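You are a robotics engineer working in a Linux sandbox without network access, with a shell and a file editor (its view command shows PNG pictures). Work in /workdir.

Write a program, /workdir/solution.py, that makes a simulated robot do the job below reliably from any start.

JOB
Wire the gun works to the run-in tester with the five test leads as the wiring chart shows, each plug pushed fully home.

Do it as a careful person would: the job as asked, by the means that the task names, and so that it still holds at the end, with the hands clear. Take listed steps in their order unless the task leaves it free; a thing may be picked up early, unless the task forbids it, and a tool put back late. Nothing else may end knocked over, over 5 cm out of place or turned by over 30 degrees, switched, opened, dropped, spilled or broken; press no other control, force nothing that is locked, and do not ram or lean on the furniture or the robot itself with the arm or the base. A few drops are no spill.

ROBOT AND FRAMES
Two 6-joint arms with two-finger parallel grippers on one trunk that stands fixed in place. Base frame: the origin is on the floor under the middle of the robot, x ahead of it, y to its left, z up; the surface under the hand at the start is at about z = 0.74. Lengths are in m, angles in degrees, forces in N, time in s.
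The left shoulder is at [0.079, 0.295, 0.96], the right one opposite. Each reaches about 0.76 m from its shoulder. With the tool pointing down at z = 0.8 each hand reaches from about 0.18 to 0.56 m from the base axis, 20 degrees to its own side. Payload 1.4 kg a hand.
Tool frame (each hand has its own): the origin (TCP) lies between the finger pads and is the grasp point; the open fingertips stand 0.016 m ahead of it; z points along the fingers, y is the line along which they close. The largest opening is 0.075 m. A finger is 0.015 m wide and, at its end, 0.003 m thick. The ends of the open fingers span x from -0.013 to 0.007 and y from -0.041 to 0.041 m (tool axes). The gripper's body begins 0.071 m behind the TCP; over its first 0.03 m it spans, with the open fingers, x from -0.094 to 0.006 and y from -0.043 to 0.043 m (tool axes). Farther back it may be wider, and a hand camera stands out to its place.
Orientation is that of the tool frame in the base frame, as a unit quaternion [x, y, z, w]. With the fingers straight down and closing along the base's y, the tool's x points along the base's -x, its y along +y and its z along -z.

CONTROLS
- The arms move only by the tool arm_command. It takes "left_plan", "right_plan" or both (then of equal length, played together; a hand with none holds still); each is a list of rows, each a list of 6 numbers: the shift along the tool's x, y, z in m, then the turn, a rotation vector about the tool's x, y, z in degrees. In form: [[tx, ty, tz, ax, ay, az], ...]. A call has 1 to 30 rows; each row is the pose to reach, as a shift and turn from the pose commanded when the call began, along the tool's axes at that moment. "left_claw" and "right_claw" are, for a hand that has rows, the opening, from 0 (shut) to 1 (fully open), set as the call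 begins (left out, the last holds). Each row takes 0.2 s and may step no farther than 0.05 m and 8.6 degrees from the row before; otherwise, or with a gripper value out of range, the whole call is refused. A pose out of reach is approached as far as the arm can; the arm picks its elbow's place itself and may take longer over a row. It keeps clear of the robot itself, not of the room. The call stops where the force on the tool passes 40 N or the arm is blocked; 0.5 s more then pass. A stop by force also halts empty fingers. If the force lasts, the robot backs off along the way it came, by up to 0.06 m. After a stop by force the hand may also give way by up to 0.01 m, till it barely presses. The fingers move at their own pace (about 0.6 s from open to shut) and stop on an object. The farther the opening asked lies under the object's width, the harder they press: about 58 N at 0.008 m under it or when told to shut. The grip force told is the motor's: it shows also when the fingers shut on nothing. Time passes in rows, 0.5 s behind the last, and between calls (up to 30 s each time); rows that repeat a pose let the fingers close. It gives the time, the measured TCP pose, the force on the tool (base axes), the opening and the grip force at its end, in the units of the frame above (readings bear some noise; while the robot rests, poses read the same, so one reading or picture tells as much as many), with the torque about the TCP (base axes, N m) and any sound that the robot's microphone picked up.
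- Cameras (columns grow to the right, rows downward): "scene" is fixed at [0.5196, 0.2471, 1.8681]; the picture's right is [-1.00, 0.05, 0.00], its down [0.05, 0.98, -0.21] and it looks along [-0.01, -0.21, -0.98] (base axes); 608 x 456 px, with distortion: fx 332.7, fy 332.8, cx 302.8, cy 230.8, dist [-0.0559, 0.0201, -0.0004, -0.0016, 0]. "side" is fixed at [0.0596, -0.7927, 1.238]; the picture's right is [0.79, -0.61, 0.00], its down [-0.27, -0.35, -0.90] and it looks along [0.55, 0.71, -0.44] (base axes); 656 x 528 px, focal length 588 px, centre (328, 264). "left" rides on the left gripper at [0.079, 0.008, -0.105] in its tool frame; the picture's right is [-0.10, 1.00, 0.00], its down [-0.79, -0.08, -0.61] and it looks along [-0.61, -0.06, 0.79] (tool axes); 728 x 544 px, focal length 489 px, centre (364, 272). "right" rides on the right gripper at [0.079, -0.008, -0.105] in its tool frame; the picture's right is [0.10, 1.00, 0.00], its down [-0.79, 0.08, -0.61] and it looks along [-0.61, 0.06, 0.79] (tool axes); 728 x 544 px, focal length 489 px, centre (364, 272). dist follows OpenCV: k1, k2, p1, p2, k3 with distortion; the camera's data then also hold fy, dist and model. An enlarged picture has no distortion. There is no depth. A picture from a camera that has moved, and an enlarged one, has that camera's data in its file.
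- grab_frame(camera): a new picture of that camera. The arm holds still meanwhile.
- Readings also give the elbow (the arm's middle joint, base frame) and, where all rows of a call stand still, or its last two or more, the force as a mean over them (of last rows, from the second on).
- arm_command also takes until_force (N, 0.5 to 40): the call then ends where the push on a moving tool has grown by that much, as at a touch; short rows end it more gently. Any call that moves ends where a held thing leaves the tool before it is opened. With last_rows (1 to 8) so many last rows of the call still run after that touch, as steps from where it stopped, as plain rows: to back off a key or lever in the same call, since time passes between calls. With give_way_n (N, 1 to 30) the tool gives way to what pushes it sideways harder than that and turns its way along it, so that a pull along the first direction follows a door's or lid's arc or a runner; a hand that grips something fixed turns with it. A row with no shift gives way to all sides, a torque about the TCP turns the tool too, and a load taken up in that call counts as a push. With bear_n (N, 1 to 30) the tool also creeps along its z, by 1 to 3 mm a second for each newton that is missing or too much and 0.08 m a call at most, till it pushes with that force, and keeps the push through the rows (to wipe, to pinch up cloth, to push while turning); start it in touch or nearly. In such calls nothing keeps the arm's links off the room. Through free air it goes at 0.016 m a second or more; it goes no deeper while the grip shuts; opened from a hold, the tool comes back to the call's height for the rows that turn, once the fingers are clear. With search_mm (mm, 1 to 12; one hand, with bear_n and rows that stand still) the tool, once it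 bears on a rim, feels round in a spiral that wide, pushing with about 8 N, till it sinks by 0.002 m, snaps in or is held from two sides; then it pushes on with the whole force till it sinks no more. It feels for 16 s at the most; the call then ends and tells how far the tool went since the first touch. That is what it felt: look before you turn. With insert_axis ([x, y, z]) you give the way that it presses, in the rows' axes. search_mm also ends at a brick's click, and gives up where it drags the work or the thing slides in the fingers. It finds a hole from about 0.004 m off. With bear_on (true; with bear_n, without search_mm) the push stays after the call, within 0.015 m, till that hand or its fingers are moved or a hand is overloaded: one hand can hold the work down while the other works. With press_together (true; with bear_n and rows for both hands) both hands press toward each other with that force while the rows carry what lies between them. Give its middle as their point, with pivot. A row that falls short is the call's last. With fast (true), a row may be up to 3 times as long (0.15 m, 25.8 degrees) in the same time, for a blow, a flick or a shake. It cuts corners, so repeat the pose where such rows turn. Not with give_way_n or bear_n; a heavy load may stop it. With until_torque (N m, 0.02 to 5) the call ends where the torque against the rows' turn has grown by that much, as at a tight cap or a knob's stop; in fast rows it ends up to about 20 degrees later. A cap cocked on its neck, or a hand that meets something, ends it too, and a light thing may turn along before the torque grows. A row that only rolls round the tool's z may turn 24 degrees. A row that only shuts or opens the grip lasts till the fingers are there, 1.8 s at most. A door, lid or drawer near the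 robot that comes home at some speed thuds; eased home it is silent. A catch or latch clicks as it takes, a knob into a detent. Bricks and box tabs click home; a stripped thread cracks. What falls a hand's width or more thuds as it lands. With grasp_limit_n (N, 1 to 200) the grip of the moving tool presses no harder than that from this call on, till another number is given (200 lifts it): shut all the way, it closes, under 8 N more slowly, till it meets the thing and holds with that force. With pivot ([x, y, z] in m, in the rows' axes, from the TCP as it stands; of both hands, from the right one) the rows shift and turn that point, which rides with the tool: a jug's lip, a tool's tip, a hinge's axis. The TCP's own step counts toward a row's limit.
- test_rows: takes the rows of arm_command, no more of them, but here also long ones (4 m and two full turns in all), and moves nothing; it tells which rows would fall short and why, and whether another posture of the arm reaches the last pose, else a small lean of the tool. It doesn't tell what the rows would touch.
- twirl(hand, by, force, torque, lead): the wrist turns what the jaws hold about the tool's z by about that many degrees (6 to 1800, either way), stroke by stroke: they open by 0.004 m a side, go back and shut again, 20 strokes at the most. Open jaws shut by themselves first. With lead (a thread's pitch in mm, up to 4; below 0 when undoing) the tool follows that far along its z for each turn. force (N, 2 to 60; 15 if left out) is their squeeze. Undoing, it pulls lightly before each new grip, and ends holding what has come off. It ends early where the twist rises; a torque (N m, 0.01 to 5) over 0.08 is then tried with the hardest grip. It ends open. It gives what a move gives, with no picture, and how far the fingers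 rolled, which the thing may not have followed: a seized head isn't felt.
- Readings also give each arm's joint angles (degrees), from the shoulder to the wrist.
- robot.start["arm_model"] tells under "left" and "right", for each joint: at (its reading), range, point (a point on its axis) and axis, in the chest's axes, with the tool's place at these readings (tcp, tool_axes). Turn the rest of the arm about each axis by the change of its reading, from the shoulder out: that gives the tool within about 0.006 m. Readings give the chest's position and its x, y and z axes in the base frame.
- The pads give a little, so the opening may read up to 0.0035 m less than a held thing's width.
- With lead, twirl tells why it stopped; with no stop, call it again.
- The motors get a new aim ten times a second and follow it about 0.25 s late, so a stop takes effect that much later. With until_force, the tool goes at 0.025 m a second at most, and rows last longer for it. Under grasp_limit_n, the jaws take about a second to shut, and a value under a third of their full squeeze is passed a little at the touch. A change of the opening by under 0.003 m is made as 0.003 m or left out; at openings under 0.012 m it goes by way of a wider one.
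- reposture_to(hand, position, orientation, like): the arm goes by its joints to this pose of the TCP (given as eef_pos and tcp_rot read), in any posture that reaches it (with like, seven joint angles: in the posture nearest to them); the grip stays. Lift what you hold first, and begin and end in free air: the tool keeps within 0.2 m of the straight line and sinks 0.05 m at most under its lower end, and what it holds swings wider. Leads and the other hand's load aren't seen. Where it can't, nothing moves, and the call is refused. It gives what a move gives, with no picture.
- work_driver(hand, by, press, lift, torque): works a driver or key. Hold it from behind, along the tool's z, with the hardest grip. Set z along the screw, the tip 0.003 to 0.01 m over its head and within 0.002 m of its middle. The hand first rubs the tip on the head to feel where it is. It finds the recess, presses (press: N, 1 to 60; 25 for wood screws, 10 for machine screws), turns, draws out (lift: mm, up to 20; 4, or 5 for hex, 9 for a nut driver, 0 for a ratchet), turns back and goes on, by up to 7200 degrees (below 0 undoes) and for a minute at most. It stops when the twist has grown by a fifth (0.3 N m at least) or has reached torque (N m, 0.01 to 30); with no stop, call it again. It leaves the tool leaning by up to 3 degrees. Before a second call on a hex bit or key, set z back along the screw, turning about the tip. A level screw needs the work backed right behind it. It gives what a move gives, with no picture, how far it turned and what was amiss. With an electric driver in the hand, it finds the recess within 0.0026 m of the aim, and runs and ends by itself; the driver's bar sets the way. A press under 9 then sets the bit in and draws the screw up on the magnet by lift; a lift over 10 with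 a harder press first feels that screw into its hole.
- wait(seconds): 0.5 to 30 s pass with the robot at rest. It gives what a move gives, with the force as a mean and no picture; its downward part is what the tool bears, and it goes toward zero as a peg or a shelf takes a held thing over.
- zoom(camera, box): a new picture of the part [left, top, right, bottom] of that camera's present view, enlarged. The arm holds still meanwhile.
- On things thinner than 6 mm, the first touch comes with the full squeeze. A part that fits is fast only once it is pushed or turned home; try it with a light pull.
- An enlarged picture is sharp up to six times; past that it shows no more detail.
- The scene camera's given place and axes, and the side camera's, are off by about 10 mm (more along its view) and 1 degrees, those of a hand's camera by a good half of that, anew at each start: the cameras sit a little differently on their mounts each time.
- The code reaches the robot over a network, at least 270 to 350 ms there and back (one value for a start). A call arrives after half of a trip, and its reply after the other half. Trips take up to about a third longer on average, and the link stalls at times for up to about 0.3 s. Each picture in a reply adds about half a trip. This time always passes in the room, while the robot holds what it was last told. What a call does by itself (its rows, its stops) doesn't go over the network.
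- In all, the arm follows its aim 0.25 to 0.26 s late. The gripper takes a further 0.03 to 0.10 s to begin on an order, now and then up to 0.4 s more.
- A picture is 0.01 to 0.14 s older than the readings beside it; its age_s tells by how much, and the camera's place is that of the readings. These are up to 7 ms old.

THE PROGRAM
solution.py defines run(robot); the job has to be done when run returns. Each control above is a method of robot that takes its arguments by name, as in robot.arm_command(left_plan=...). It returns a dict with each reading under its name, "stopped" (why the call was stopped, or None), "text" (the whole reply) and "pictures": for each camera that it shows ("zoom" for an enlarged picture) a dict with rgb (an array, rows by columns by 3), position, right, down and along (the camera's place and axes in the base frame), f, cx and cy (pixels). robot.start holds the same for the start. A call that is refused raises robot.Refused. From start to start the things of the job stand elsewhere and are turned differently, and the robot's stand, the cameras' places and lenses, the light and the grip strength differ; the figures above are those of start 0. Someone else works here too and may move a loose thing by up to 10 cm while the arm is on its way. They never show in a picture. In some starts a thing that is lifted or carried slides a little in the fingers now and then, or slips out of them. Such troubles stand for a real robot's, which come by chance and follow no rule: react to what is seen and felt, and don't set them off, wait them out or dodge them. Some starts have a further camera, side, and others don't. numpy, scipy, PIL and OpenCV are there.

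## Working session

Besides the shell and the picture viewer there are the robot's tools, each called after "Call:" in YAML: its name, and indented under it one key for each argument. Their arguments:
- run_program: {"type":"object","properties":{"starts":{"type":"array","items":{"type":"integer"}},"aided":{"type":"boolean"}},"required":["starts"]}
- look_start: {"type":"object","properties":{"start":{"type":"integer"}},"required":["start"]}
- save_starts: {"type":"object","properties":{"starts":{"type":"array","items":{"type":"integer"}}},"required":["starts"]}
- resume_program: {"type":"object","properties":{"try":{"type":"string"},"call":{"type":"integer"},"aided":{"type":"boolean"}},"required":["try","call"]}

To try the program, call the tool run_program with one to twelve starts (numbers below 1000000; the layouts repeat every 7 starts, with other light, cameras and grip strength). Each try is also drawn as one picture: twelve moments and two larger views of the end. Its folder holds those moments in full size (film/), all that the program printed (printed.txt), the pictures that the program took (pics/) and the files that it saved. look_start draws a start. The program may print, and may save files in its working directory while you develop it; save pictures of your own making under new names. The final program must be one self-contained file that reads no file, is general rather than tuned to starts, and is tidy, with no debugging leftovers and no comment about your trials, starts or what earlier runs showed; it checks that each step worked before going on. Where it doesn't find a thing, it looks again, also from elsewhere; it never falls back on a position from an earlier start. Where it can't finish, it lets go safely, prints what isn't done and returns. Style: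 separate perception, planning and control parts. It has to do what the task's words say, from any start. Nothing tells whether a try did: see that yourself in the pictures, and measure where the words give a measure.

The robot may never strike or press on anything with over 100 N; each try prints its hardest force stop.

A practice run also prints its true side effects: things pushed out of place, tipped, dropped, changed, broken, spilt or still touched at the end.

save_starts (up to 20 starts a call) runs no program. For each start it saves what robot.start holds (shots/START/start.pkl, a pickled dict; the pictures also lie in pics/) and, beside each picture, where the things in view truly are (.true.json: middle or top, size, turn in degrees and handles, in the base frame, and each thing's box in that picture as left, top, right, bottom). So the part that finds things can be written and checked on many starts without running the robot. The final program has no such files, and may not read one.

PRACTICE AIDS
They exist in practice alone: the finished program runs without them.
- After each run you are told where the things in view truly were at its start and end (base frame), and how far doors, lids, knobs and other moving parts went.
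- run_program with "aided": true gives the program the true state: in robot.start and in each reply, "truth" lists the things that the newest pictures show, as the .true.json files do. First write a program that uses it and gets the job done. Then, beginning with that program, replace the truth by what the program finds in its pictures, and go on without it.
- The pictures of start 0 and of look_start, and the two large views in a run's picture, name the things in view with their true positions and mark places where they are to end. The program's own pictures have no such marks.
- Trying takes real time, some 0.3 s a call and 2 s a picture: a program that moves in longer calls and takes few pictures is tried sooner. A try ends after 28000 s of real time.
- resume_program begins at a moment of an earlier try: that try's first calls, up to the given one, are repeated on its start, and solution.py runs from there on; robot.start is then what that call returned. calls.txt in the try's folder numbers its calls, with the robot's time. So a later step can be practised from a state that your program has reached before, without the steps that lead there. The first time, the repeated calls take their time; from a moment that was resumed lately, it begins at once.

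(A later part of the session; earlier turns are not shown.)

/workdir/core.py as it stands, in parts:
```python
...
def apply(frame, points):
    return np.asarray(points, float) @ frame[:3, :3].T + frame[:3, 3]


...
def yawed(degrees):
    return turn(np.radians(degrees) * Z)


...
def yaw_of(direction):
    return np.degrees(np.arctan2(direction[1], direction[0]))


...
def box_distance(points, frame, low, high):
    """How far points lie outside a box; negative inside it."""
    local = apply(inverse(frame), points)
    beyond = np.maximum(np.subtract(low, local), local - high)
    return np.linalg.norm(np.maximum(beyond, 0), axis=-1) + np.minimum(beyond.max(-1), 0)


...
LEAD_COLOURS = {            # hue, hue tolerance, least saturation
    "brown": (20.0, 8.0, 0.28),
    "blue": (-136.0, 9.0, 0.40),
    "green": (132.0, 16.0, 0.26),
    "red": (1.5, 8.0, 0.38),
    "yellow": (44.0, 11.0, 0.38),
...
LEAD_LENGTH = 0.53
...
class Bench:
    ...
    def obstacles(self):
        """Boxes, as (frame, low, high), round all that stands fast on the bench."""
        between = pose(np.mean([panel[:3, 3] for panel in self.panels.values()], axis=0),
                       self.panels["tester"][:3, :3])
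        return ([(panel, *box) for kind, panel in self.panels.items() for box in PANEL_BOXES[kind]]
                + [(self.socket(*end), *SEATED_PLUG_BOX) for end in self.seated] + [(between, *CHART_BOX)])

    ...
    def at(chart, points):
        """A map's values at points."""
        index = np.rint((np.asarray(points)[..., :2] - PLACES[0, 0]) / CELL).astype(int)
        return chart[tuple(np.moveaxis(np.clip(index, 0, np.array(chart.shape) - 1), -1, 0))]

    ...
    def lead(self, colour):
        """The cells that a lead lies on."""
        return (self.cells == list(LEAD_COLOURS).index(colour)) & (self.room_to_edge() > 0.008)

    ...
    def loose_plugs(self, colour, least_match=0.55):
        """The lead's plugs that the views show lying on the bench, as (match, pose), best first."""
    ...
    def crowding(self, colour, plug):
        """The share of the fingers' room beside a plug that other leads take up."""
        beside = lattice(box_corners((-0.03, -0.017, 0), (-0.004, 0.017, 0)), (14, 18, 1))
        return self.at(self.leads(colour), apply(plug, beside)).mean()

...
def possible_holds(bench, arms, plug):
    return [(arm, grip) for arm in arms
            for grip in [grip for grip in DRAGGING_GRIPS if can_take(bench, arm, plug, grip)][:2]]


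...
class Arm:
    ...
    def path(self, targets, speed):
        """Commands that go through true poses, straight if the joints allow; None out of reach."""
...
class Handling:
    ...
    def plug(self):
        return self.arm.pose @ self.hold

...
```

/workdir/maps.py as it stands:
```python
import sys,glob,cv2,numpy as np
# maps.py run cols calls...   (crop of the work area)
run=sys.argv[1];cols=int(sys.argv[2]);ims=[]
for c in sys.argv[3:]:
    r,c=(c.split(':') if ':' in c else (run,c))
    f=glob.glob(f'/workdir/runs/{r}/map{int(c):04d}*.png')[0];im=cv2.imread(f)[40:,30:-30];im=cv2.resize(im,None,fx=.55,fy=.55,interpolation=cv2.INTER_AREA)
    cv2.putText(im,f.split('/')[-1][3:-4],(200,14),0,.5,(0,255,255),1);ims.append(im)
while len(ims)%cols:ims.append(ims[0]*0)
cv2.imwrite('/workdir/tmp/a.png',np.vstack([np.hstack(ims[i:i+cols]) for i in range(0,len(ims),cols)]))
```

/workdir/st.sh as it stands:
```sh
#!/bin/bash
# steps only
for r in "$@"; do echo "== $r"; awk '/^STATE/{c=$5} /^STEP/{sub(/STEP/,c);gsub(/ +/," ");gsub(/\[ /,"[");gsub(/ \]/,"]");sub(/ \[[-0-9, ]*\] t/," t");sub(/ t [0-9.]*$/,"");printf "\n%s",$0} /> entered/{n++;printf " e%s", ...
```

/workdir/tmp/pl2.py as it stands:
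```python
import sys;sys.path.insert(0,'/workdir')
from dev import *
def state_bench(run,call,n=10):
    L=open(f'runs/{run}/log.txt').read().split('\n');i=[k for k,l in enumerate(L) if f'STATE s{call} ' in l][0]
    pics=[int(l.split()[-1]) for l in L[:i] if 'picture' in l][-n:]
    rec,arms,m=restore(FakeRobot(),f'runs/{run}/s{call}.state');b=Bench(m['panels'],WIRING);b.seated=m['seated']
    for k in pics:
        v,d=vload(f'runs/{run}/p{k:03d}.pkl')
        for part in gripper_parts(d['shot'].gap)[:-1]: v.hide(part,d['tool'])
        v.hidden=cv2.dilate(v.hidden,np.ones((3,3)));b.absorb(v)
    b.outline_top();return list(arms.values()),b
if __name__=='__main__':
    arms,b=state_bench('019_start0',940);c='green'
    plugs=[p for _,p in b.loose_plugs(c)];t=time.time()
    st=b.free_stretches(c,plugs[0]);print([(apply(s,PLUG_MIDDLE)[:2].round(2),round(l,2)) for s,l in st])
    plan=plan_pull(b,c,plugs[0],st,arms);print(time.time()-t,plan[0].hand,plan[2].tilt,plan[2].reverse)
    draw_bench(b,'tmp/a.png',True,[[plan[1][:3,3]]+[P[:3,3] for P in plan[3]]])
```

View /workdir/tmp/a.png

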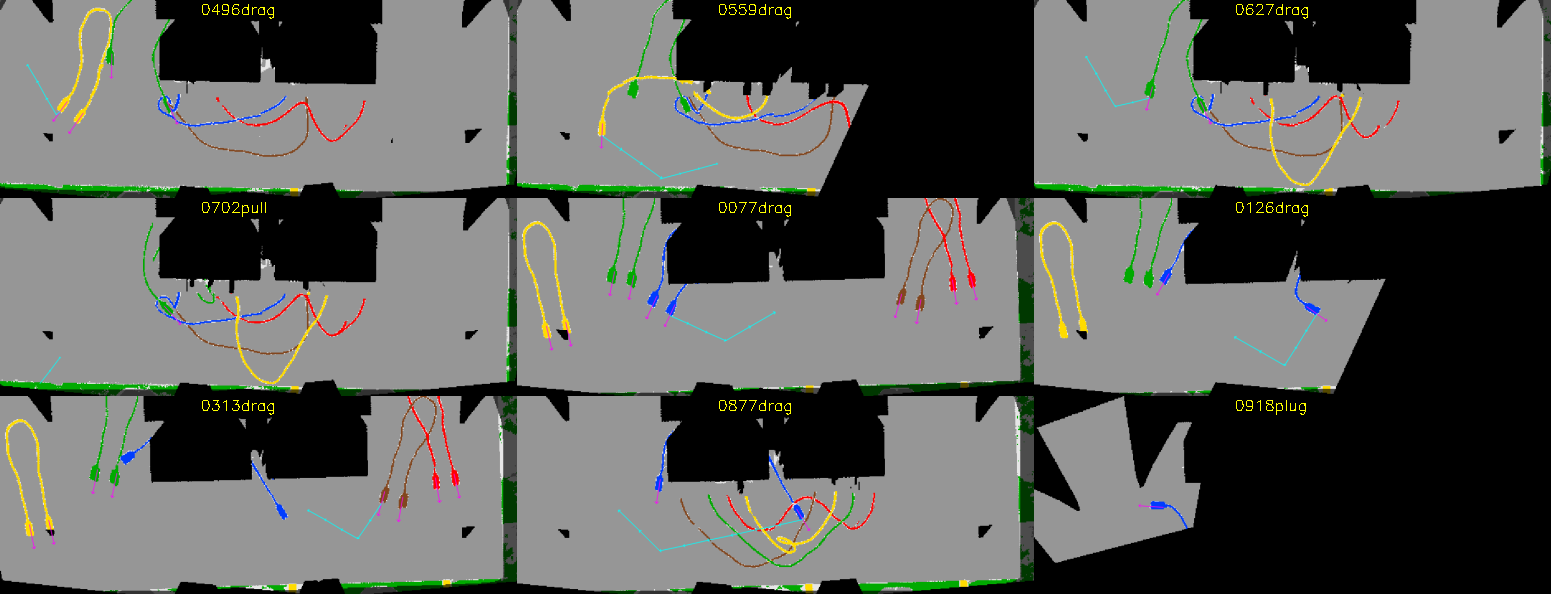

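```bash
cd /workdir && ./st.sh 020_start0 020_start1 020_start4 020_start6 | cut -c1-210; python3 maps.py 020_start0 3 77 020_start1:77 020_start2:77 020_start3:77 020_start4:77 020_start6:77
```

```text
== 020_start0

77 drag blue L [.36 .26] -166 r12 -> [.39 .06]
93 IN blue L [.39 .07] -96 tester e6.7 P13 P17 P21 P25 g-0.3
131 drag blue L [.29 .32] -160 r3 -> [.39 0.1]
145 IN blue L [.38 .10] -98 gun < L stopped.>
167 IN blue L [.37 .10] -103 gun e11.2 P13! g0.4
217 drag brown R [.36 -.29] -180 r12 -> [.39 -.12]
232 IN brown R [.38 -.12] 104 gun e3. P13! g1.1
275 drag brown R [.22 -.38] -160 r3 -> [.33 -.08]
292 IN brown R [.32 -.08] 105 tester e9. P13! g1.2
338 drag green L [.43 .30] -178 r3 -> [.35 .06] < green plug is not properly between the fingers.>
359 drag green L [.43 .30] -180 r3 -> [.35 .06] < green plug has moved out of reach.>
384 pull green L [.47 .30] 174 r3 -> [.56 0.4]
406 drag green L [.55 .43] 92 r3 -> [.51 .56] < L stopped.>
428 drag green L [.54 .42] 98 r3 -> [.51 .56] < L stopped.>
451 IN green L [.51 .53] 105 tester e5.8 P13 P17! g1.2
507 IN green L [.20 -.18] -93 gun < green plug gone.>
542 IN green L [.20 -.17] -90 gun < green plug gone.>
586 pull green L [.43 .28] 132 r33 -> [.36 .24]
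618 pull green L [.34 .24] 158 r3 -> [.26 -.06]
642 drag green L [.24 .09] 95 r3 -> [.37 .28]
656 IN green L [.37 .27] 49 gun e9.9 P13! g0.8
704 drag red R [.37 -.38] 173 r3 -> [.35 -.14]
718 IN red R [.34 -.14] 119 gun e7. P13! g0.6
761 drag red R [.36 -.43] -170 r3 -> [.33 -.12]
776 IN red R [.33 -.12] 91 tester e10.4 P13! g-0.1
829 drag yellow L [.45 .46] -177 r3 -> [.31 0.2]
845 IN yellow L [.30 .19] -97 tester e8.7 P13! g0.5
883 IN yellow L [.40 .24] 25 gun e8.6 P13 P17 P21 < L arm is at the end of its reach.> <Beginning anew, as the L arm is at the end of its reach.>
949 pull yellow L [.34 -.08] 153 r12 -> [.26 .18] < yellow lead gone.>
983 pull yellow L [.30 -.05] 128 r3 -> [.26 .24] < L stopped.>
1025 pull yellow L [.33 -.06] 141 r3 -> [.26 0.2] < L stopped.>
1066 pull yellow L [.24 -.02] 177 r3 -> [.36 .24] < L stopped.>
1108 pull yellow L [.24 -.00] 76 r3 -> [.38 .18] < yellow lead gone.>
1142 pull yellow L [.27 -.04] -171 r3 -> [.32 0.1]
1183 pull yellow R [.26 .04] -137 r3 -> [0.4 -.06] < yellow lead gone.>
1225 pull yellow L [.28 .05] 45 r3 -> [.38 -.06]
1269 pull yellow L [.28 .02] 140 r3 -> [.38 .12] < yellow lead gone.> <LATER the yellow lead would not go into the gun.> g0.1 g0.1 g0.1 g0. g-0.1 g-1.5 g-0.1 g0.1 g0.
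1332 pull yellow L [.34 -.07] 161 r3 -> [.36 .02] < L stopped.>
1374 pull yellow L [.32 -.08] 163 r3 -> [.34 .02] <Beginning anew, as the L stopped.>
1419 pull yellow L [.34 -.03] 73 r3 -> [.38 .06] < L stopped.>
1462 pull yellow R [.27 .02] -142 r3 -> [.42 -.04] < yellow lead gone.> <LATER no plug of the yellow lead can be taken.> g0.2 g0.1 g-0. g0.1 g-0. g-1.6 g-0. g0.2 g0.
END [('yellow', 'gun')]
== 020_start1

77 drag blue L [.41 .18] -177 r22 -> [.41 0.]
102 drag blue L [.26 .16] -180 r3 -> [.35 .02]
116 IN blue L [.35 .02] -121 tester e6.6 P13! g0.4
167 drag blue L [.41 .00] -96 f12 -> [.39 -0.1]
190 IN blue L [.38 -.09] -106 gun e10.3 P13! g0.5
240 drag brown R [.42 -.31] -169 r22 -> [.41 -.14]
266 drag brown L [.40 -.13] 105 r33 -> [.29 -.04]
282 IN brown R [.28 -.03] 101 gun e7.1 P13! g0.3
322 drag brown R [.27 -.44] -136 r3 -> [.31 -.08]
337 IN brown R [.30 -.07] 106 tester e10.6 P13! g1.5
390 drag green L [.40 .40] -165 r3 -> [.27 .16]
406 IN green L [.26 .15] -101 tester e7.6 P13 P17 P21 P25 g-2.7 g-3.2 P13 P17 P21 P25 g-3.1 P13 P17 P21 P25 g-3.1
498 IN green L [.20 -.03] -90 gun < green plug gone.>
525 drag green R [.21 -0.3] 80 r3 -> [.41 -0.2] < green plug gone.>
558 pull green L [.33 .21] 173 r3 -> [.26 .26]
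579 IN green L [.35 .23] -10 gun e10.8 P13! g0.6
630 drag red R [.40 -.42] 144 r3 -> [.55 -.34]
655 drag red R [.38 -.46] 142 r3 -> [.49 -.32]
669 IN red R [.48 -.31] 80 gun e2.9 P13! g0.5
708 IN red R [.55 -.33] 16 tester e6.2 P13 P17 P21 P25 < R arm is at the end of its reach.>
763 pull red R [.40 .04] -175 r22 -> [.26 -.14] < red lead gone.>
797 pull red R [.38 .03] 60 f3 -> [.28 -.26] < R stopped.>
839 pull red L [.39 .02] 51 r3 -> [0.3 -.02] < red lead gone.>
882 pull red R [.37 -.01] 65 f3 -> [.26 -.22] < R stopped.>
924 pull red R [.38 .00] 72 f3 -> [.26 -.26] < R stopped.>
966 pull red R [.31 -.10] 171 r3 -> [.26 -0.2] < R stopped.>
1008 pull red R [.30 -.08] 140 r3 -> [.26 -.22] < R stopped.>
1049 pull red R [.30 -.06] 112 r3 -> [.26 -.22] < red lead gone.> <LATER the red lead would not go into the tester.>
1075 drag yellow L [.36 .46] -164 r3 -> [.53 .32]
1091 IN yellow L [.52 .31] -94 tester e9.2 P13! g0.3
1142 IN yellow L [.35 .52] 86 gun e9. P13! g0.6 g0.1 g-0.1 g-0.1 g-0.5 g-0.2 g-0.5 g-0.2 g-3.9 P13 P17 P21 P25 g-2.8 P13 P17 P21 P25 g-3. g0.2
1267 pull red R [.38 .00] 77 f12 -> [.26 -.28] < R stopped.> <LATER no plug of the red lead can be taken.> g0. g-0.1 g-0.2 g-0.1 g-0.2 g-0.3 g-0.2 g-3.2 P13 P17 P21 P25 g-3. P13 P17 P21 P25 g-2.9 g0.2
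1367 pull red R [.38 .00] 80 f12 -> [.26 -.28] < R stopped.> <LATER no plug of the red lead can be taken.> g0. g-0.1 g0. g0. g-0.1 g-0.4 g-0.2 g-3.1 P13 P17 P21 P25 g-3.1 P13 P17 P21 P25 g-3.1 g0.3
1466 pull red R [.38 .00] 80 f12 -> [.26 -.28] < R stopped.> <LATER no plug of the red lead can be taken.> g0. g-0.1 g-0. g-0. g-0.1 g-0.3 g-0.2 g-3.1 P13 P17 P21 P25 g-2.4 P13 P17 P21 P25 g-3. g0.3
END [('green', 'tester'), ('red', 'tester')]
== 020_start4

77 drag blue L [.36 .27] 152 r3 -> [.41 .04]
103 drag blue L [.40 .04] -113 r12 -> [.37 -0.1]
126 drag blue L [.25 .34] 105 r3 -> [.41 0.3]
140 IN blue L [.40 .29] 30 tester e5.2 P13! g0.6
177 drag blue L [.37 -.10] -126 r3 -> [.31 .12]
192 IN blue R [.29 .12] 93 gun e3.4 P13! g0.3
247 drag brown R [.39 -.29] -168 r22 -> [.35 -.02]
263 IN brown R [.35 -.01] 118 gun e6.8 P13! g0.5
302 drag brown R [.22 -.38] -132 r3 -> [.33 -.02]
317 IN brown R [.33 -.01] 100 tester e8.8 P13! g0.7
366 drag green L [.39 .39] 158 r3 -> [.39 .54]
380 IN green L [.38 .53] 114 tester e2.9 P13! g0.9
426 IN green L [.37 .51] 102 gun e6.4 P13 P17 P21 P25 < gun unseen.>
481 drag red R [.41 -.45] -168 r3 -> [.39 -0.2]
509 drag red R [.36 -.19] 134 f3 -> [.33 -0.1]
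524 IN red R [.33 -.09] 91 gun e6.6 P13! g0.1
562 IN red R [.40 -.56] -104 tester e8.2 P13 P17 P21 P25 < R arm is at the end of its reach.>
619 pull red L [.38 .04] 50 r3 -> [.26 .04] < L stopped.>
668 pull red R [.37 .07] 66 f3 -> [.26 -.44] < R stopped.>
710 pull red R [.37 .01] 91 f3 -> [.26 -.34] < R stopped.> <LATER no plug of the red lead can be taken.>
752 drag yellow L [.47 .52] 143 r3 -> [.51 0.3]
777 drag yellow L [.50 .56] 142 f3 -> [.43 .28] < L stopped.>
802 drag yellow L [.49 .56] 142 f3 -> [.43 .28]
828 drag yellow L [.41 .27] 163 r22 -> [.47 .46]
843 IN yellow L [.46 .45] 99 tester e7.4 P13 P17 P21 P25 g-2.9 g-3. P13 P17 P21 P25 g-2.9 P13 P17 P21 P25 g-2.7
927 pull yellow L [.36 .26] 170 r12 -> [.26 .32]
949 IN yellow L [.35 .26] -18 gun e9.8 P13! g1.5 g-0. g-0.1 g0.1 g0.? g0.? g0.? g-0.2 g-0.4 g-0.4 g0.3 g-3. P13 P17 P21 P25 g-2.6 P13 P17 P21 P25 g-2.5
1061 drag green L [.27 -.11] -88 f12 -> [.33 -.14]
1084 IN green R [.32 -.13] -63 gun e6.4 P13 P17 P21 P25 g-3. g-4.1 P13 P17! g-0.7 <LATER no plug of the red lead can be taken.> g0. g-0.1 g0.2 g0.3 g-0.1 g-0.5 g-0.3 g0.3 g-2.9 P13 P17 P21 P25 g-2.4 P13 P17 P21
END [('red', 'tester')]
== 020_start6

77 drag blue L [.40 .18] 179 r22 -> [.39 -.02]
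102 drag blue L [.26 .16] 162 r3 -> [.33 -.04]
116 IN blue L [.33 -.04] -118 tester e7.7 P13! g-0.1
155 drag blue L [.40 -.02] -106 f3 -> [.35 -0.1] < L stopped.>
178 drag blue L [.34 -.09] -124 r3 -> [.27 -.08]
192 IN blue L [.26 -.07] -140 gun e9.6 P13! g0.4
243 drag red R [.35 -.34] -173 r3 -> [.49 -0.5]
258 IN red R [.48 -.49] -97 gun < red plug has moved out of reach.>
273 IN red R [.48 -.49] -97 gun < gun unseen.>
313 IN red R [.49 -.48] -47 gun < gun unseen.>
349 IN red R [.50 -.47] -35 gun < red plug has moved out of reach.>
363 drag red R [.50 -.47] -36 f3 -> [.41 -.54]
378 IN red R [.40 -.53] -59 gun < gun unseen.>
414 IN red R [.41 -.52] -51 gun < gun unseen.>
450 IN red R [.41 -.51] -46 gun < gun unseen.> <LATER the red lead would not go into the gun.>
501 drag green L [.39 .36] -148 r3 -> [.35 .14]
517 IN green L [.34 .13] -98 tester e7. P13 P17 P21 P25 g-2.2 g-2.3 P13 P17 P21 P25 g-2.3 P13 P17 P21! g0.5
597 pull green L [.35 .21] 167 r12 -> [.26 .24]
620 IN green L [.35 .26] 18 gun e9.5 P13! g1.
680 drag brown R [.46 -.35] 168 r3 -> [.31 -.12]
696 IN brown R [.31 -.12] 116 gun < gun unseen.>
738 IN brown R [.32 -.11] 76 gun < gun unseen.>
788 IN brown R [.32 -.11] 72 gun < gun unseen.>
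837 IN brown R [.44 -.29] 24 gun < gun unseen.>
887 IN brown R [.45 -.28] 14 gun < gun unseen.>
931 IN brown R [.35 -.08] 16 gun < gun unseen.>
967 IN brown R [.46 -.28] 17 gun < brown plug has moved out of reach.>
981 IN brown R [.35 -.07] 34 gun < gun unseen.> <LATER the brown lead would not go into the gun.>
1032 drag yellow L [.38 .48] -171 r3 -> [.35 .14]
1047 IN yellow L [.34 .13] -111 tester e9.6 P13! g0.1
1086 IN yellow L [.36 .51] 80 gun e9.1 P13! g0.4 g0.1 g0. g-0. g-0.2 g0.1 g0.1
1156 IN brown R [.46 -.28] 11 gun < gun unseen.>
1198 drag brown R [.43 -.28] 17 f22 -> [.33 -.18]
1214 IN brown R [.33 -.17] 52 gun e5.2 P13! g1.1
1263 drag brown L [.35 -.06] 49 r3 -> [.27 .02] <Beginning anew, as the L stopped.>
1294 drag brown L [.36 .06] 131 r22 -> [.29 .16]
1309 IN brown R [.31 .15] 112 tester < brown plug gone.>
1337 IN brown R [.31 .15] 112 tester < tester unseen.>
1390 IN brown R [.31 .16] 117 tester < brown plug has moved out of reach.>
1406 IN brown R [.31 .16] 117 tester < brown plug has moved out of reach.>
1422 drag brown L [.31 .16] 118 r3 -> [.27 -.16]
1446 drag brown L [.27 -.14] -147 r3 -> [.27 .16]
1472 drag brown L [.30 .09] 153 r3 -> [.41 .28]
1497 drag brown L [.37 .21] 117 r12 -> [.27 -0.1] <LATER the brown lead would not go into the tester.>
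1534 IN red R [.42 -.51] -36 gun
KeyboardInterrupt
```

View /workdir/tmp/a.png

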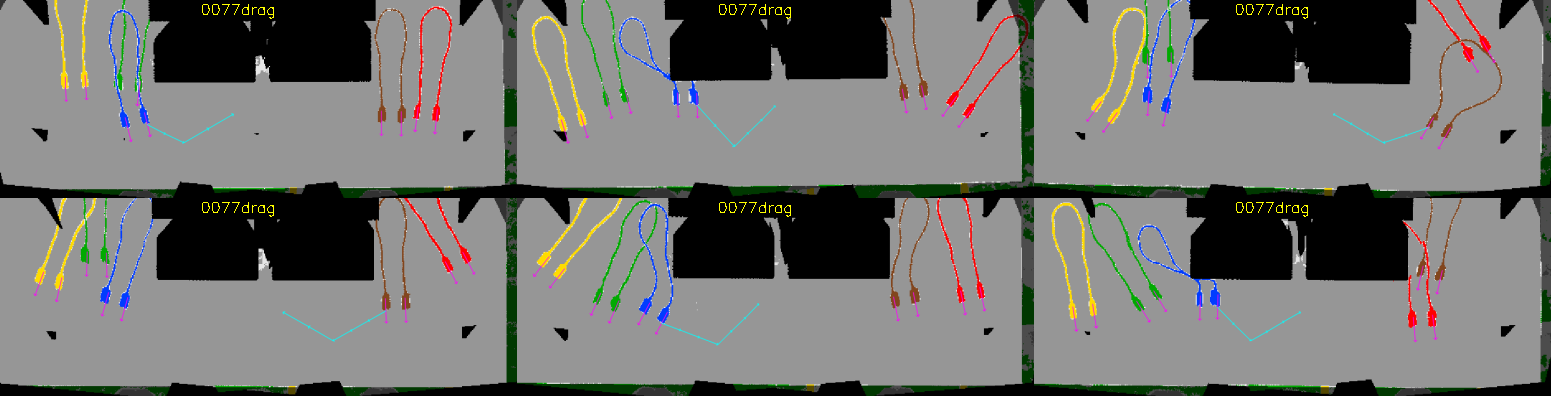

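```bash
cd /workdir && export OMP_NUM_THREADS=1 && cat > tmp/dr.py <<'E'
import sys;sys.path[:0]=['/workdir','/workdir/tmp']
from pl2 import *
import core;core.note=lambda *w:None
def follow(self,colour,plug):
    near = cv2.GaussianBlur(np.float32(self.lead(colour)), (0, 0), 1.0)
    place, heading = apply(plug, -0.04 * X)[:2], yaw_of(-plug[:, 0])
    for length in np.arange(0.045, LEAD_LENGTH / 2, 0.005):
        bends = np.arange(-30, 31, 5)
        ways = np.array([yawed(heading + bend)[:2, 0] for bend in bends])
        cover = self.at(near, place + np.arange(0.002, 0.024, 0.002)[:, None, None] * ways).mean(0)
        best = np.argmax(cover - 0.002 * np.abs(bends))
        if cover[best] < 0.08: break
        place, heading = place + 0.005 * ways[best], heading + bends[best]
    return length,place,heading
for run,call in [(f'020_start{s}',77) for s in range(7)]+[('020_start2',627),('020_start5',877),('020_start6',243)]:
    arms,b=state_bench(run,call);print(run,call)
    for c in LEAD_COLOURS:
        out=[]
        for m,p in b.loose_plugs(c):
            l,pl,h=follow(b,c,p);q=np.r_[pl+0.03*yawed(h)[:2,0],0.78]
            out.append(f"[{p[0,3]:.2f} {p[1,3]:.2f}] l={l:.2f} d={min(box_distance(q,*x) for x in b.obstacles()[:3])*1e3:.0f} cr={b.crowding(c,p):.2f} h={len(possible_holds(b,arms,p))}")
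        if out:print('  ',c,b.lead(c).sum(),' | '.join(out))
E
python3 tmp/dr.py
```

```text
020_start0 77
   brown 839 [0.37 -0.35] l=0.26 d=88 cr=0.00 h=2 | [0.37 -0.30] l=0.26 d=78 cr=0.00 h=2
   blue 837 [0.35 0.32] l=0.26 d=120 cr=0.00 h=2 | [0.36 0.27] l=0.26 d=110 cr=0.00 h=2
   green 649 [0.44 0.29] l=0.18 d=76 cr=0.08 h=1
   red 845 [0.37 -0.43] l=0.26 d=182 cr=0.00 h=2 | [0.38 -0.38] l=0.26 d=177 cr=0.00 h=2
   yellow 930 [0.45 0.42] l=0.26 d=264 cr=0.00 h=2 | [0.45 0.47] l=0.26 d=272 cr=0.00 h=2
020_start1 77
   brown 833 [0.43 -0.36] l=0.26 d=112 cr=0.00 h=2 | [0.42 -0.31] l=0.21 d=49 cr=0.00 h=2
   blue 711 [0.41 0.24] l=0.26 d=117 cr=0.00 h=2 | [0.41 0.19] l=0.06 d=-23 cr=0.00 h=2
   green 705 [0.42 0.36] l=0.26 d=225 cr=0.00 h=2 | [0.41 0.40] l=0.26 d=229 cr=0.00 h=2
   red 724 [0.41 -0.42] l=0.26 d=331 cr=0.00 h=2 | [0.38 -0.46] l=0.20 d=331 cr=0.00 h=2
   yellow 921 [0.36 0.46] l=0.26 d=314 cr=0.00 h=2 | [0.35 0.51] l=0.26 d=329 cr=0.00 h=2
020_start2 77
   brown 863 [0.36 -0.33] l=0.26 d=179 cr=0.00 h=2 | [0.33 -0.37] l=0.26 d=179 cr=0.00 h=2
   blue 802 [0.39 0.31] l=0.24 d=73 cr=0.00 h=2 | [0.42 0.35] l=0.26 d=103 cr=0.00 h=2
   green 811 [0.51 0.29] l=0.26 d=240 cr=0.00 h=2 | [0.51 0.35] l=0.26 d=245 cr=0.13 h=2
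   red 927 [0.52 -0.43] l=0.24 d=154 cr=0.00 h=2 | [0.54 -0.48] l=0.26 d=194 cr=0.16 h=2
   yellow 990 [0.37 0.44] l=0.26 d=147 cr=0.00 h=2 | [0.40 0.48] l=0.26 d=160 cr=0.00 h=2
020_start3 77
   brown 888 [0.39 -0.31] l=0.22 d=53 cr=0.00 h=2 | [0.39 -0.36] l=0.26 d=104 cr=0.00 h=2
   blue 756 [0.40 0.33] l=0.23 d=75 cr=0.00 h=2 | [0.41 0.37] l=0.26 d=116 cr=0.00 h=2
   green 783 [0.51 0.42] l=0.26 d=271 cr=0.00 h=2 | [0.50 0.37] l=0.26 d=265 cr=0.00 h=2
   red 999 [0.49 -0.47] l=0.26 d=175 cr=0.00 h=2 | [0.51 -0.51] l=0.26 d=179 cr=0.00 h=2
   yellow 1011 [0.46 0.53] l=0.26 d=227 cr=0.00 h=2 | [0.44 0.48] l=0.26 d=220 cr=0.00 h=2
020_start4 77
   brown 863 [0.41 -0.34] l=0.26 d=117 cr=0.00 h=2 | [0.40 -0.29] l=0.26 d=108 cr=0.00 h=2
   blue 907 [0.39 0.32] l=0.26 d=99 cr=0.00 h=2 | [0.36 0.28] l=0.26 d=80 cr=0.00 h=2
   green 898 [0.41 0.44] l=0.26 d=110 cr=0.00 h=2 | [0.39 0.39] l=0.26 d=98 cr=0.00 h=2
   red 848 [0.41 -0.45] l=0.26 d=175 cr=0.00 h=2 | [0.42 -0.50] l=0.26 d=183 cr=0.00 h=2
   yellow 1074 [0.47 0.53] l=0.26 d=183 cr=0.00 h=2 | [0.50 0.57] l=0.26 d=196 cr=0.00 h=2
020_start5 77
   brown 847 [0.41 -0.30] l=0.26 d=166 cr=0.00 h=2 | [0.39 -0.35] l=0.26 d=176 cr=0.00 h=2
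   blue 542 [0.38 0.26] l=0.09 d=-19 cr=0.00 h=2 | [0.40 0.30] l=0.20 d=49 cr=0.00 h=2
   green 922 [0.45 0.35] l=0.26 d=182 cr=0.00 h=2 | [0.46 0.40] l=0.26 d=185 cr=0.00 h=2
   red 866 [0.45 -0.48] l=0.26 d=179 cr=0.00 h=2 | [0.44 -0.43] l=0.26 d=174 cr=0.00 h=2
   yellow 950 [0.33 0.55] l=0.26 d=339 cr=0.00 h=2 | [0.34 0.50] l=0.26 d=324 cr=0.00 h=2
020_start6 77
   brown 737 [0.47 -0.31] l=0.26 d=194 cr=0.08 h=0 | [0.46 -0.36] l=0.26 d=199 cr=0.00 h=2
   blue 753 [0.40 0.18] l=0.26 d=136 cr=0.00 h=2 | [0.40 0.22] l=0.26 d=123 cr=0.00 h=2
   green 865 [0.39 0.36] l=0.26 d=266 cr=0.00 h=2 | [0.42 0.32] l=0.26 d=249 cr=0.00 h=2
   red 740 [0.35 -0.30] l=0.13 d=19 cr=0.00 h=2 | [0.35 -0.34] l=0.26 d=33 cr=0.00 h=2
   yellow 916 [0.38 0.48] l=0.26 d=318 cr=0.00 h=2 | [0.37 0.53] l=0.26 d=334 cr=0.00 h=2
020_start2 627
   green 779 [0.39 0.21] l=0.24 d=71 cr=0.08 h=0 | [0.43 0.35] l=0.26 d=103 cr=0.00 h=2
020_start5 877
   blue 528 [0.44 0.28] l=0.15 d=40 cr=0.00 h=0 | [0.37 -0.07] l=0.18 d=-7 cr=0.00 h=4
020_start6 243
   brown 722 [0.47 -0.31] l=0.26 d=194 cr=0.10 h=0 | [0.46 -0.36] l=0.26 d=199 cr=0.00 h=2
   green 863 [0.42 0.32] l=0.26 d=249 cr=0.00 h=2 | [0.39 0.36] l=0.26 d=269 cr=0.00 h=2
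   red 742 [0.35 -0.30] l=0.13 d=15 cr=0.00 h=2 | [0.35 -0.34] l=0.26 d=33 cr=0.00 h=2
   yellow 923 [0.38 0.48] l=0.26 d=316 cr=0.00 h=2 | [0.37 0.53] l=0.26 d=334 cr=0.00 h=2
```

```bash
cd /workdir && grep -h -B1 "until_force.*||" runs/020_start*/log.txt | grep -v "^--" | grep -v picture | sed -E 's/ +/ /g; s/e=\[[^]]*\]//; s/\{.*\}//' | cut -c1-230 | head -40; grep -h "||" runs/020_start*/log.txt | grep -v until_force | grep -v "heard" | sed -E 's/ +/ /g; s/e=\[[^]]*\]//' | cut -c1-260 | head -12
```

```text
 > grasp [-1.2 2.3 -0.2 4.1 -1. -0.1]
 c414 t=735.8 l n=11 [0.5479 0.4124 0.7739] [-83.7 3.9 -0.4]  F=[-11.9 -2.6 0.6] gap=0.0129 g=58.3  || stopped in row 5 (left hand): the force on the tool changed by as much as was asked; the commanded pose now lies on the row's l
 > grasp [ 0.2 0. 1.5 3.1 -2.8 -0.3]
 c436 t=777.7 l n=11 [0.5197 0.5197 0.7762] [-81.6 5.7 -0.1]  F=[1.7 0.8 0.7] gap=0.0129 g=58.3  || stopped in row 9 (left hand): the force on the tool changed by as much as was asked; the commanded pose now lies on the row's line
 c990 t=1752.8 l n=2 [ 0.3093 -0.0737 0.7544] [-51.5 2.8 -0.2]  F=[-0.8 2. 1.5] gap=0.0019 g=58.1 
 c991 t=1756.6 l n=20 [ 0.3203 -0.0561 0.7747] [-56.7 7.7 1. ]  F=[ 0.6 0.5 -1.9] gap=0.0019 g=58.2  || stopped in row 4 (left hand): the force on the tool changed by as much as was asked; the commanded pose now lies on the row's 
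 c1032 t=1823.8 l n=2 [ 0.3295 -0.0862 0.7543] [-38.6 2.8 -0.4]  F=[ 0.7 -1.4 2.2] gap=0.0015 g=57.5 
 c1033 t=1826.5 l n=18 [ 0.3305 -0.0837 0.7744] [-39.2 3.1 -0.6]  F=[-4.6 6. 0.3] gap=0.0015 g=57.7  || stopped in row 3 (left hand): the force on the tool changed by as much as was asked; the commanded pose now lies on the row's 
 c1073 t=1890.9 l n=2 [ 0.2616 -0.0329 0.7555] [-3.2 3.1 0.1]  F=[-0.3 0.9 2.6] gap=0.0017 g=58.2 
 c1074 t=1898.9 l n=26 [0.3414 0.0379 0.7879] [-68.5 16.8 2.6]  F=[-0.8 1. 1.1] gap=0.0015 g=58.1  || stopped in row 15 (left hand): the force on the tool changed by as much as was asked; the commanded pose now lies on the row's l
 c1339 t=2333.8 l n=2 [ 0.3415 -0.0781 0.7541] [-18.8 3.7 -0.3]  F=[-0.6 0.5 1.5] gap=0.002 g=57.7 
 c1340 t=2340.0 l n=14 [ 0.3774 -0.0311 0.7831] [-80.6 9.7 3.2]  F=[ 0.8 0.2 -2.6] gap=0.002 g=58.0  || stopped in row 14 (left hand): the force on the tool changed by as much as was asked; the commanded pose now lies on the row's
 c1426 t=2491.7 l n=2 [ 0.3285 -0.0527 0.7544] [-105.9 3. -0.5]  F=[ 0.3 -0.4 3.5] gap=0.0014 g=57.5 
 c1427 t=2497.5 l n=11 [ 0.3833 -0.0155 0.7797] [-119.8 6.6 7.9]  F=[ 0.2 0.1 -1. ] gap=0.0014 g=58.5  || stopped in row 8 (left hand): the force on the tool changed by as much as was asked; the commanded pose now lies on the row'
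 c804 t=1432.2 r n=2 [0.3586 0.0315 0.7533] [60. 3.1 0.2]  F=[-1.1 -0.7 2.9] gap=0.0012 g=57.3 
 c805 t=1436.2 r n=21 [0.375 0.0165 0.776 ] [56.4 9. -0.7]  F=[-1.2 -0.7 -0.4] gap=0.0012 g=57.0  || stopped in row 4 (right hand): the force on the tool changed by as much as was asked; the commanded pose now lies on the row's li
 c889 t=1571.0 r n=2 [ 0.3458 -0.0206 0.7567] [65. 2.7 -0.1]  F=[-0.5 -0.8 3.7] gap=0.0006 g=56.9 
 c890 t=1575.3 r n=15 [ 0.364 -0.0285 0.7802] [67.9 12.2 -3.4]  F=[-0.7 -1.1 0.1] gap=0.0003 g=57.7  || stopped in row 5 (right hand): the force on the tool changed by as much as was asked; the commanded pose now lies on the row's
 c931 t=1640.7 r n=2 [0.3632 0.0021 0.7529] [72.3 3.1 0.7]  F=[-0.2 0.4 5.1] gap=0.0006 g=56.6 
 c932 t=1644.5 r n=19 [ 0.3825 -0.005 0.7745] [75.5 9.1 -2.9]  F=[-1.4 -1.1 -1.3] gap=0.0006 g=57.2  || stopped in row 4 (right hand): the force on the tool changed by as much as was asked; the commanded pose now lies on the row's
 c973 t=1709.8 r n=2 [ 0.3374 -0.0843 0.7546] [-8.6 3.2 0.3]  F=[-1.1 -0.6 6.1] gap=0.0028 g=57.3 
 c974 t=1716.7 r n=14 [ 0.3364 -0.1077 0.789 ] [39.9 20. 4.9]  F=[ 0.7 1.4 -2.1] gap=0.0025 g=57.6  || stopped in row 11 (right hand): the force on the tool changed by as much as was asked; the commanded pose now lies on the row's
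 c1015 t=1781.0 r n=2 [ 0.3158 -0.0873 0.7535] [-40. 2.9 -0.4]  F=[-0.2 0.5 4.7] gap=0.0022 g=56.9 
 c1016 t=1787.1 r n=18 [ 0.3352 -0.1174 0.7893] [ 9.7 15. 11. ]  F=[-2.9 -1.1 0.9] gap=0.0019 g=56.8  || stopped in row 13 (right hand): the force on the tool changed by as much as was asked; the commanded pose now lies on the row
 c1274 t=2227.8 r n=2 [ 0.3685 -0.0114 0.7539] [77.2 11.7 0.6]  F=[-0.4 -0.9 3.4] gap=0.0025 g=56.7 
 c1275 t=2232.4 r n=19 [ 0.3849 -0.0218 0.7813] [86.1 21.4 -5.8]  F=[-0.5 0. 0. ] gap=0.0025 g=57.1  || stopped in row 6 (right hand): the force on the tool changed by as much as was asked; the commanded pose now lies on the row's
 c1374 t=2392.2 r n=2 [ 0.3714 -0.0174 0.7535] [79.6 11.7 0.7]  F=[-0.3 -1.3 3.5] gap=0.0015 g=57.4 
 c1375 t=2396.4 r n=19 [ 0.3856 -0.0231 0.782 ] [88.4 19.3 -5.3]  F=[-0.5 0.5 -0.5] gap=0.0019 g=56.7  || stopped in row 5 (right hand): the force on the tool changed by as much as was asked; the commanded pose now lies on the row
 c1473 t=2556.1 r n=2 [ 0.3729 -0.0146 0.7533] [79.9 12.2 -0.3]  F=[-0.9 0.5 2.9] gap=0.0015 g=56.5 
 c1474 t=2560.4 r n=19 [ 0.3874 -0.0213 0.782 ] [88.9 19. -5.3]  F=[-1.5 0.4 -0.3] gap=0.0015 g=57.2  || stopped in row 5 (right hand): the force on the tool changed by as much as was asked; the commanded pose now lies on the row'
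 c625 t=1096.9 l n=2 [0.3624 0.0457 0.7538] [-130.3 3.1 -0.3]  F=[-0.4 1.7 3.6] gap=0.0018 g=51.4 
 c626 t=1101.4 l n=11 [0.3662 0.04 0.7824] [-105. 0.1 8.8]  F=[ 4.3 -3.2 -0.8] gap=0.0018 g=52.3  || stopped in row 8 (left hand): the force on the tool changed by as much as was asked; the commanded pose now lies on the row's lin
 c675 t=1180.0 r n=2 [0.3762 0.0635 0.7531] [66. 3.9 -0.8]  F=[-0.8 -1.5 2.3] gap=0.0022 g=52.3 
 c676 t=1182.8 r n=35 [0.3739 0.0587 0.7706] [65.9 2.8 -0.5]  F=[-3.8 -3.7 -0.3] gap=0.0022 g=52.4  || stopped in row 3 (right hand): the force on the tool changed by as much as was asked; the commanded pose now lies on the row's 
 c717 t=1245.7 r n=2 [ 0.3703 -0.0068 0.7533] [90.5 3. 0.6]  F=[-2.6 -2.1 3.4] gap=0.0018 g=52.5 
 c718 t=1251.3 r n=24 [ 0.3854 -0.0313 0.7884] [109.8 10.4 -9.8]  F=[-1.3 -0.3 0.5] gap=0.0015 g=51.8  || stopped in row 7 (right hand): the force on the tool changed by as much as was asked; the commanded pose now lies on the row
 > grasp [ 0.4 -1.2 -0. -0.4 -3.4 0.1]
 c786 t=1396.1 l n=24 [0.5084 0.5557 0.7677] [142.5 2.9 1. ]  F=[-8.1 -6.5 0.9] gap=0.013 g=52.0  || stopped in row 3 (left hand): the force on the tool changed by as much as was asked; the commanded pose now lies on the row's lin
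 > grasp [-0.4 -1. -0.9 3.5 2. 0.1]
 c236 t=457.5 l n=15 [ 0.3434 -0.1181 0.7773] [50.6 10.4 0.6]  F=[ 0.8 -1.4 -0.8] gap=0.0128 g=51.6  || stopped in row 14 (left hand): the force on the tool changed by as much as was asked; the commanded pose now lies on the row's
 c115 t=205.6 l n=9 [0.4445 0.1725 0.7837] [ 0.6 27.4 1.2]  F=[ 0.3 -0.5 -2.1] gap=0.0129 g=58.1 {'bear_n': 17.0, 'insert_axis': [-0.5690847314315122, -0.06009032476773926, 0.8200803139454298]} || stopped in row 9 (left hand): the arm was blocked; the commande
 c116 t=208.8 l n=31 [0.4457 0.1724 0.7845] [-0.1 20.2 2.4]  F=[0.2 1.2 0.5] gap=0.0129 g=57.3 {'bear_n': 21.0, 'insert_axis': [-0.8685712948804948, -0.016937084884684397, 0.49527471252349325]} || stopped in row 12 (left hand): the force on the tool passed its
 c117 t=211.9 l n=37 [0.4442 0.1722 0.7866] [-0.3 15.9 2.2]  F=[ 3.2 -1.5 -3.5] gap=0.0129 g=58.3 {'bear_n': 25.0, 'insert_axis': [-0.9239548469148455, -0.007776874717379138, 0.38242249029338454]} || stopped in row 12 (left hand): the force on the tool passed 
 c155 t=279.8 l n=22 [0.3847 0.1283 0.8548] [-95.9 32.9 -1.3]  F=[-0.6 -0.2 -0.1] gap=0.0 g=44.3 || stopped in row 5 (left hand): the held thing left the tool; the commanded pose is now the measured one
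 c281 t=490.6 r n=3 [ 0.2399 -0.3838 0.7583] [20.7 2.7 0.1]  F=[-0.1 -1.2 0.1] gap=0.0277 g=0.0 || right hand out of reach, approached as far as the arm can: row 2 (row 2: the arm would meet the robot's body; short by 0.005 m and 1.0 degrees)
 c282 t=491.8 r n=3 [ 0.24 -0.3838 0.7583] [20.7 2.7 0.1]  F=[-0.8 -1.3 -0.4] gap=0.0277 g=0.1 || right hand out of reach, approached as far as the arm can: row 2 (row 2: the arm would meet the robot's body; short by 0.004 m and 0.0 degrees)
 c283 t=493.0 r n=3 [ 0.24 -0.3838 0.7583] [20.7 2.7 0.1]  F=[-0.6 -0.7 0.4] gap=0.0277 g=0.1 || right hand out of reach, approached as far as the arm can: row 2 (row 2: the arm would meet the robot's body; short by 0.004 m and 0.0 degrees)
 c915 t=1627.2 l n=9 [ 0.4415 -0.1493 0.7842] [-0.1 30.6 -8.3]  F=[ 1.3 -2.3 1.3] gap=0.0129 g=58.4 {'bear_n': 13.0, 'insert_axis': [-0.7325395922822715, -0.06018198838328301, 0.6780589015809525]} || stopped in row 9 (left hand): the arm was blocked; the comma
 c916 t=1631.0 l n=18 [ 0.4466 -0.1537 0.7864] [-0.8 26.9 -6.1]  F=[-6.7 7. 0.1] gap=0.0129 g=58.1 {'bear_n': 17.0, 'insert_axis': [-0.8497673400970345, 0.0005177442572888012, 0.5271576610894453]} || stopped in row 13 (left hand): the arm was blocked; the comm
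 c918 t=1633.1 l n=22 [ 0.4327 -0.1475 0.769 ] [-1.4 23.6 -3.8]  F=[-1.4 -1.9 -0.1] gap=0.0129 g=58.0 {'bear_n': 21.0, 'insert_axis': [-0.8826698882466048, 0.010781999998315885, 0.4698697871312463]} || left hand out of reach, approached as far as the arm can: 
 c1388 t=2429.1 l n=17 [0.3729 0.0036 0.8908] [-64.2 31.9 -2.8]  F=[-4.5 2.8 -0.7] gap=0.0461 g=0.0 || stopped in row 9 (left hand): the force on the tool passed its limit at 42 N (the readings are from after the stop); the commanded pose is now the measured o
 c441 t=822.5 l n=9 [0.4473 0.131 0.784 ] [ 1.1 26.8 1.3]  F=[-1.2 0.6 -1.2] gap=0.013 g=56.4 {'bear_n': 21.0, 'insert_axis': [-0.4985484101047535, -0.10487022764007746, 0.8604950424823677]} || stopped in row 9 (left hand): the arm was blocked; the commanded p
```

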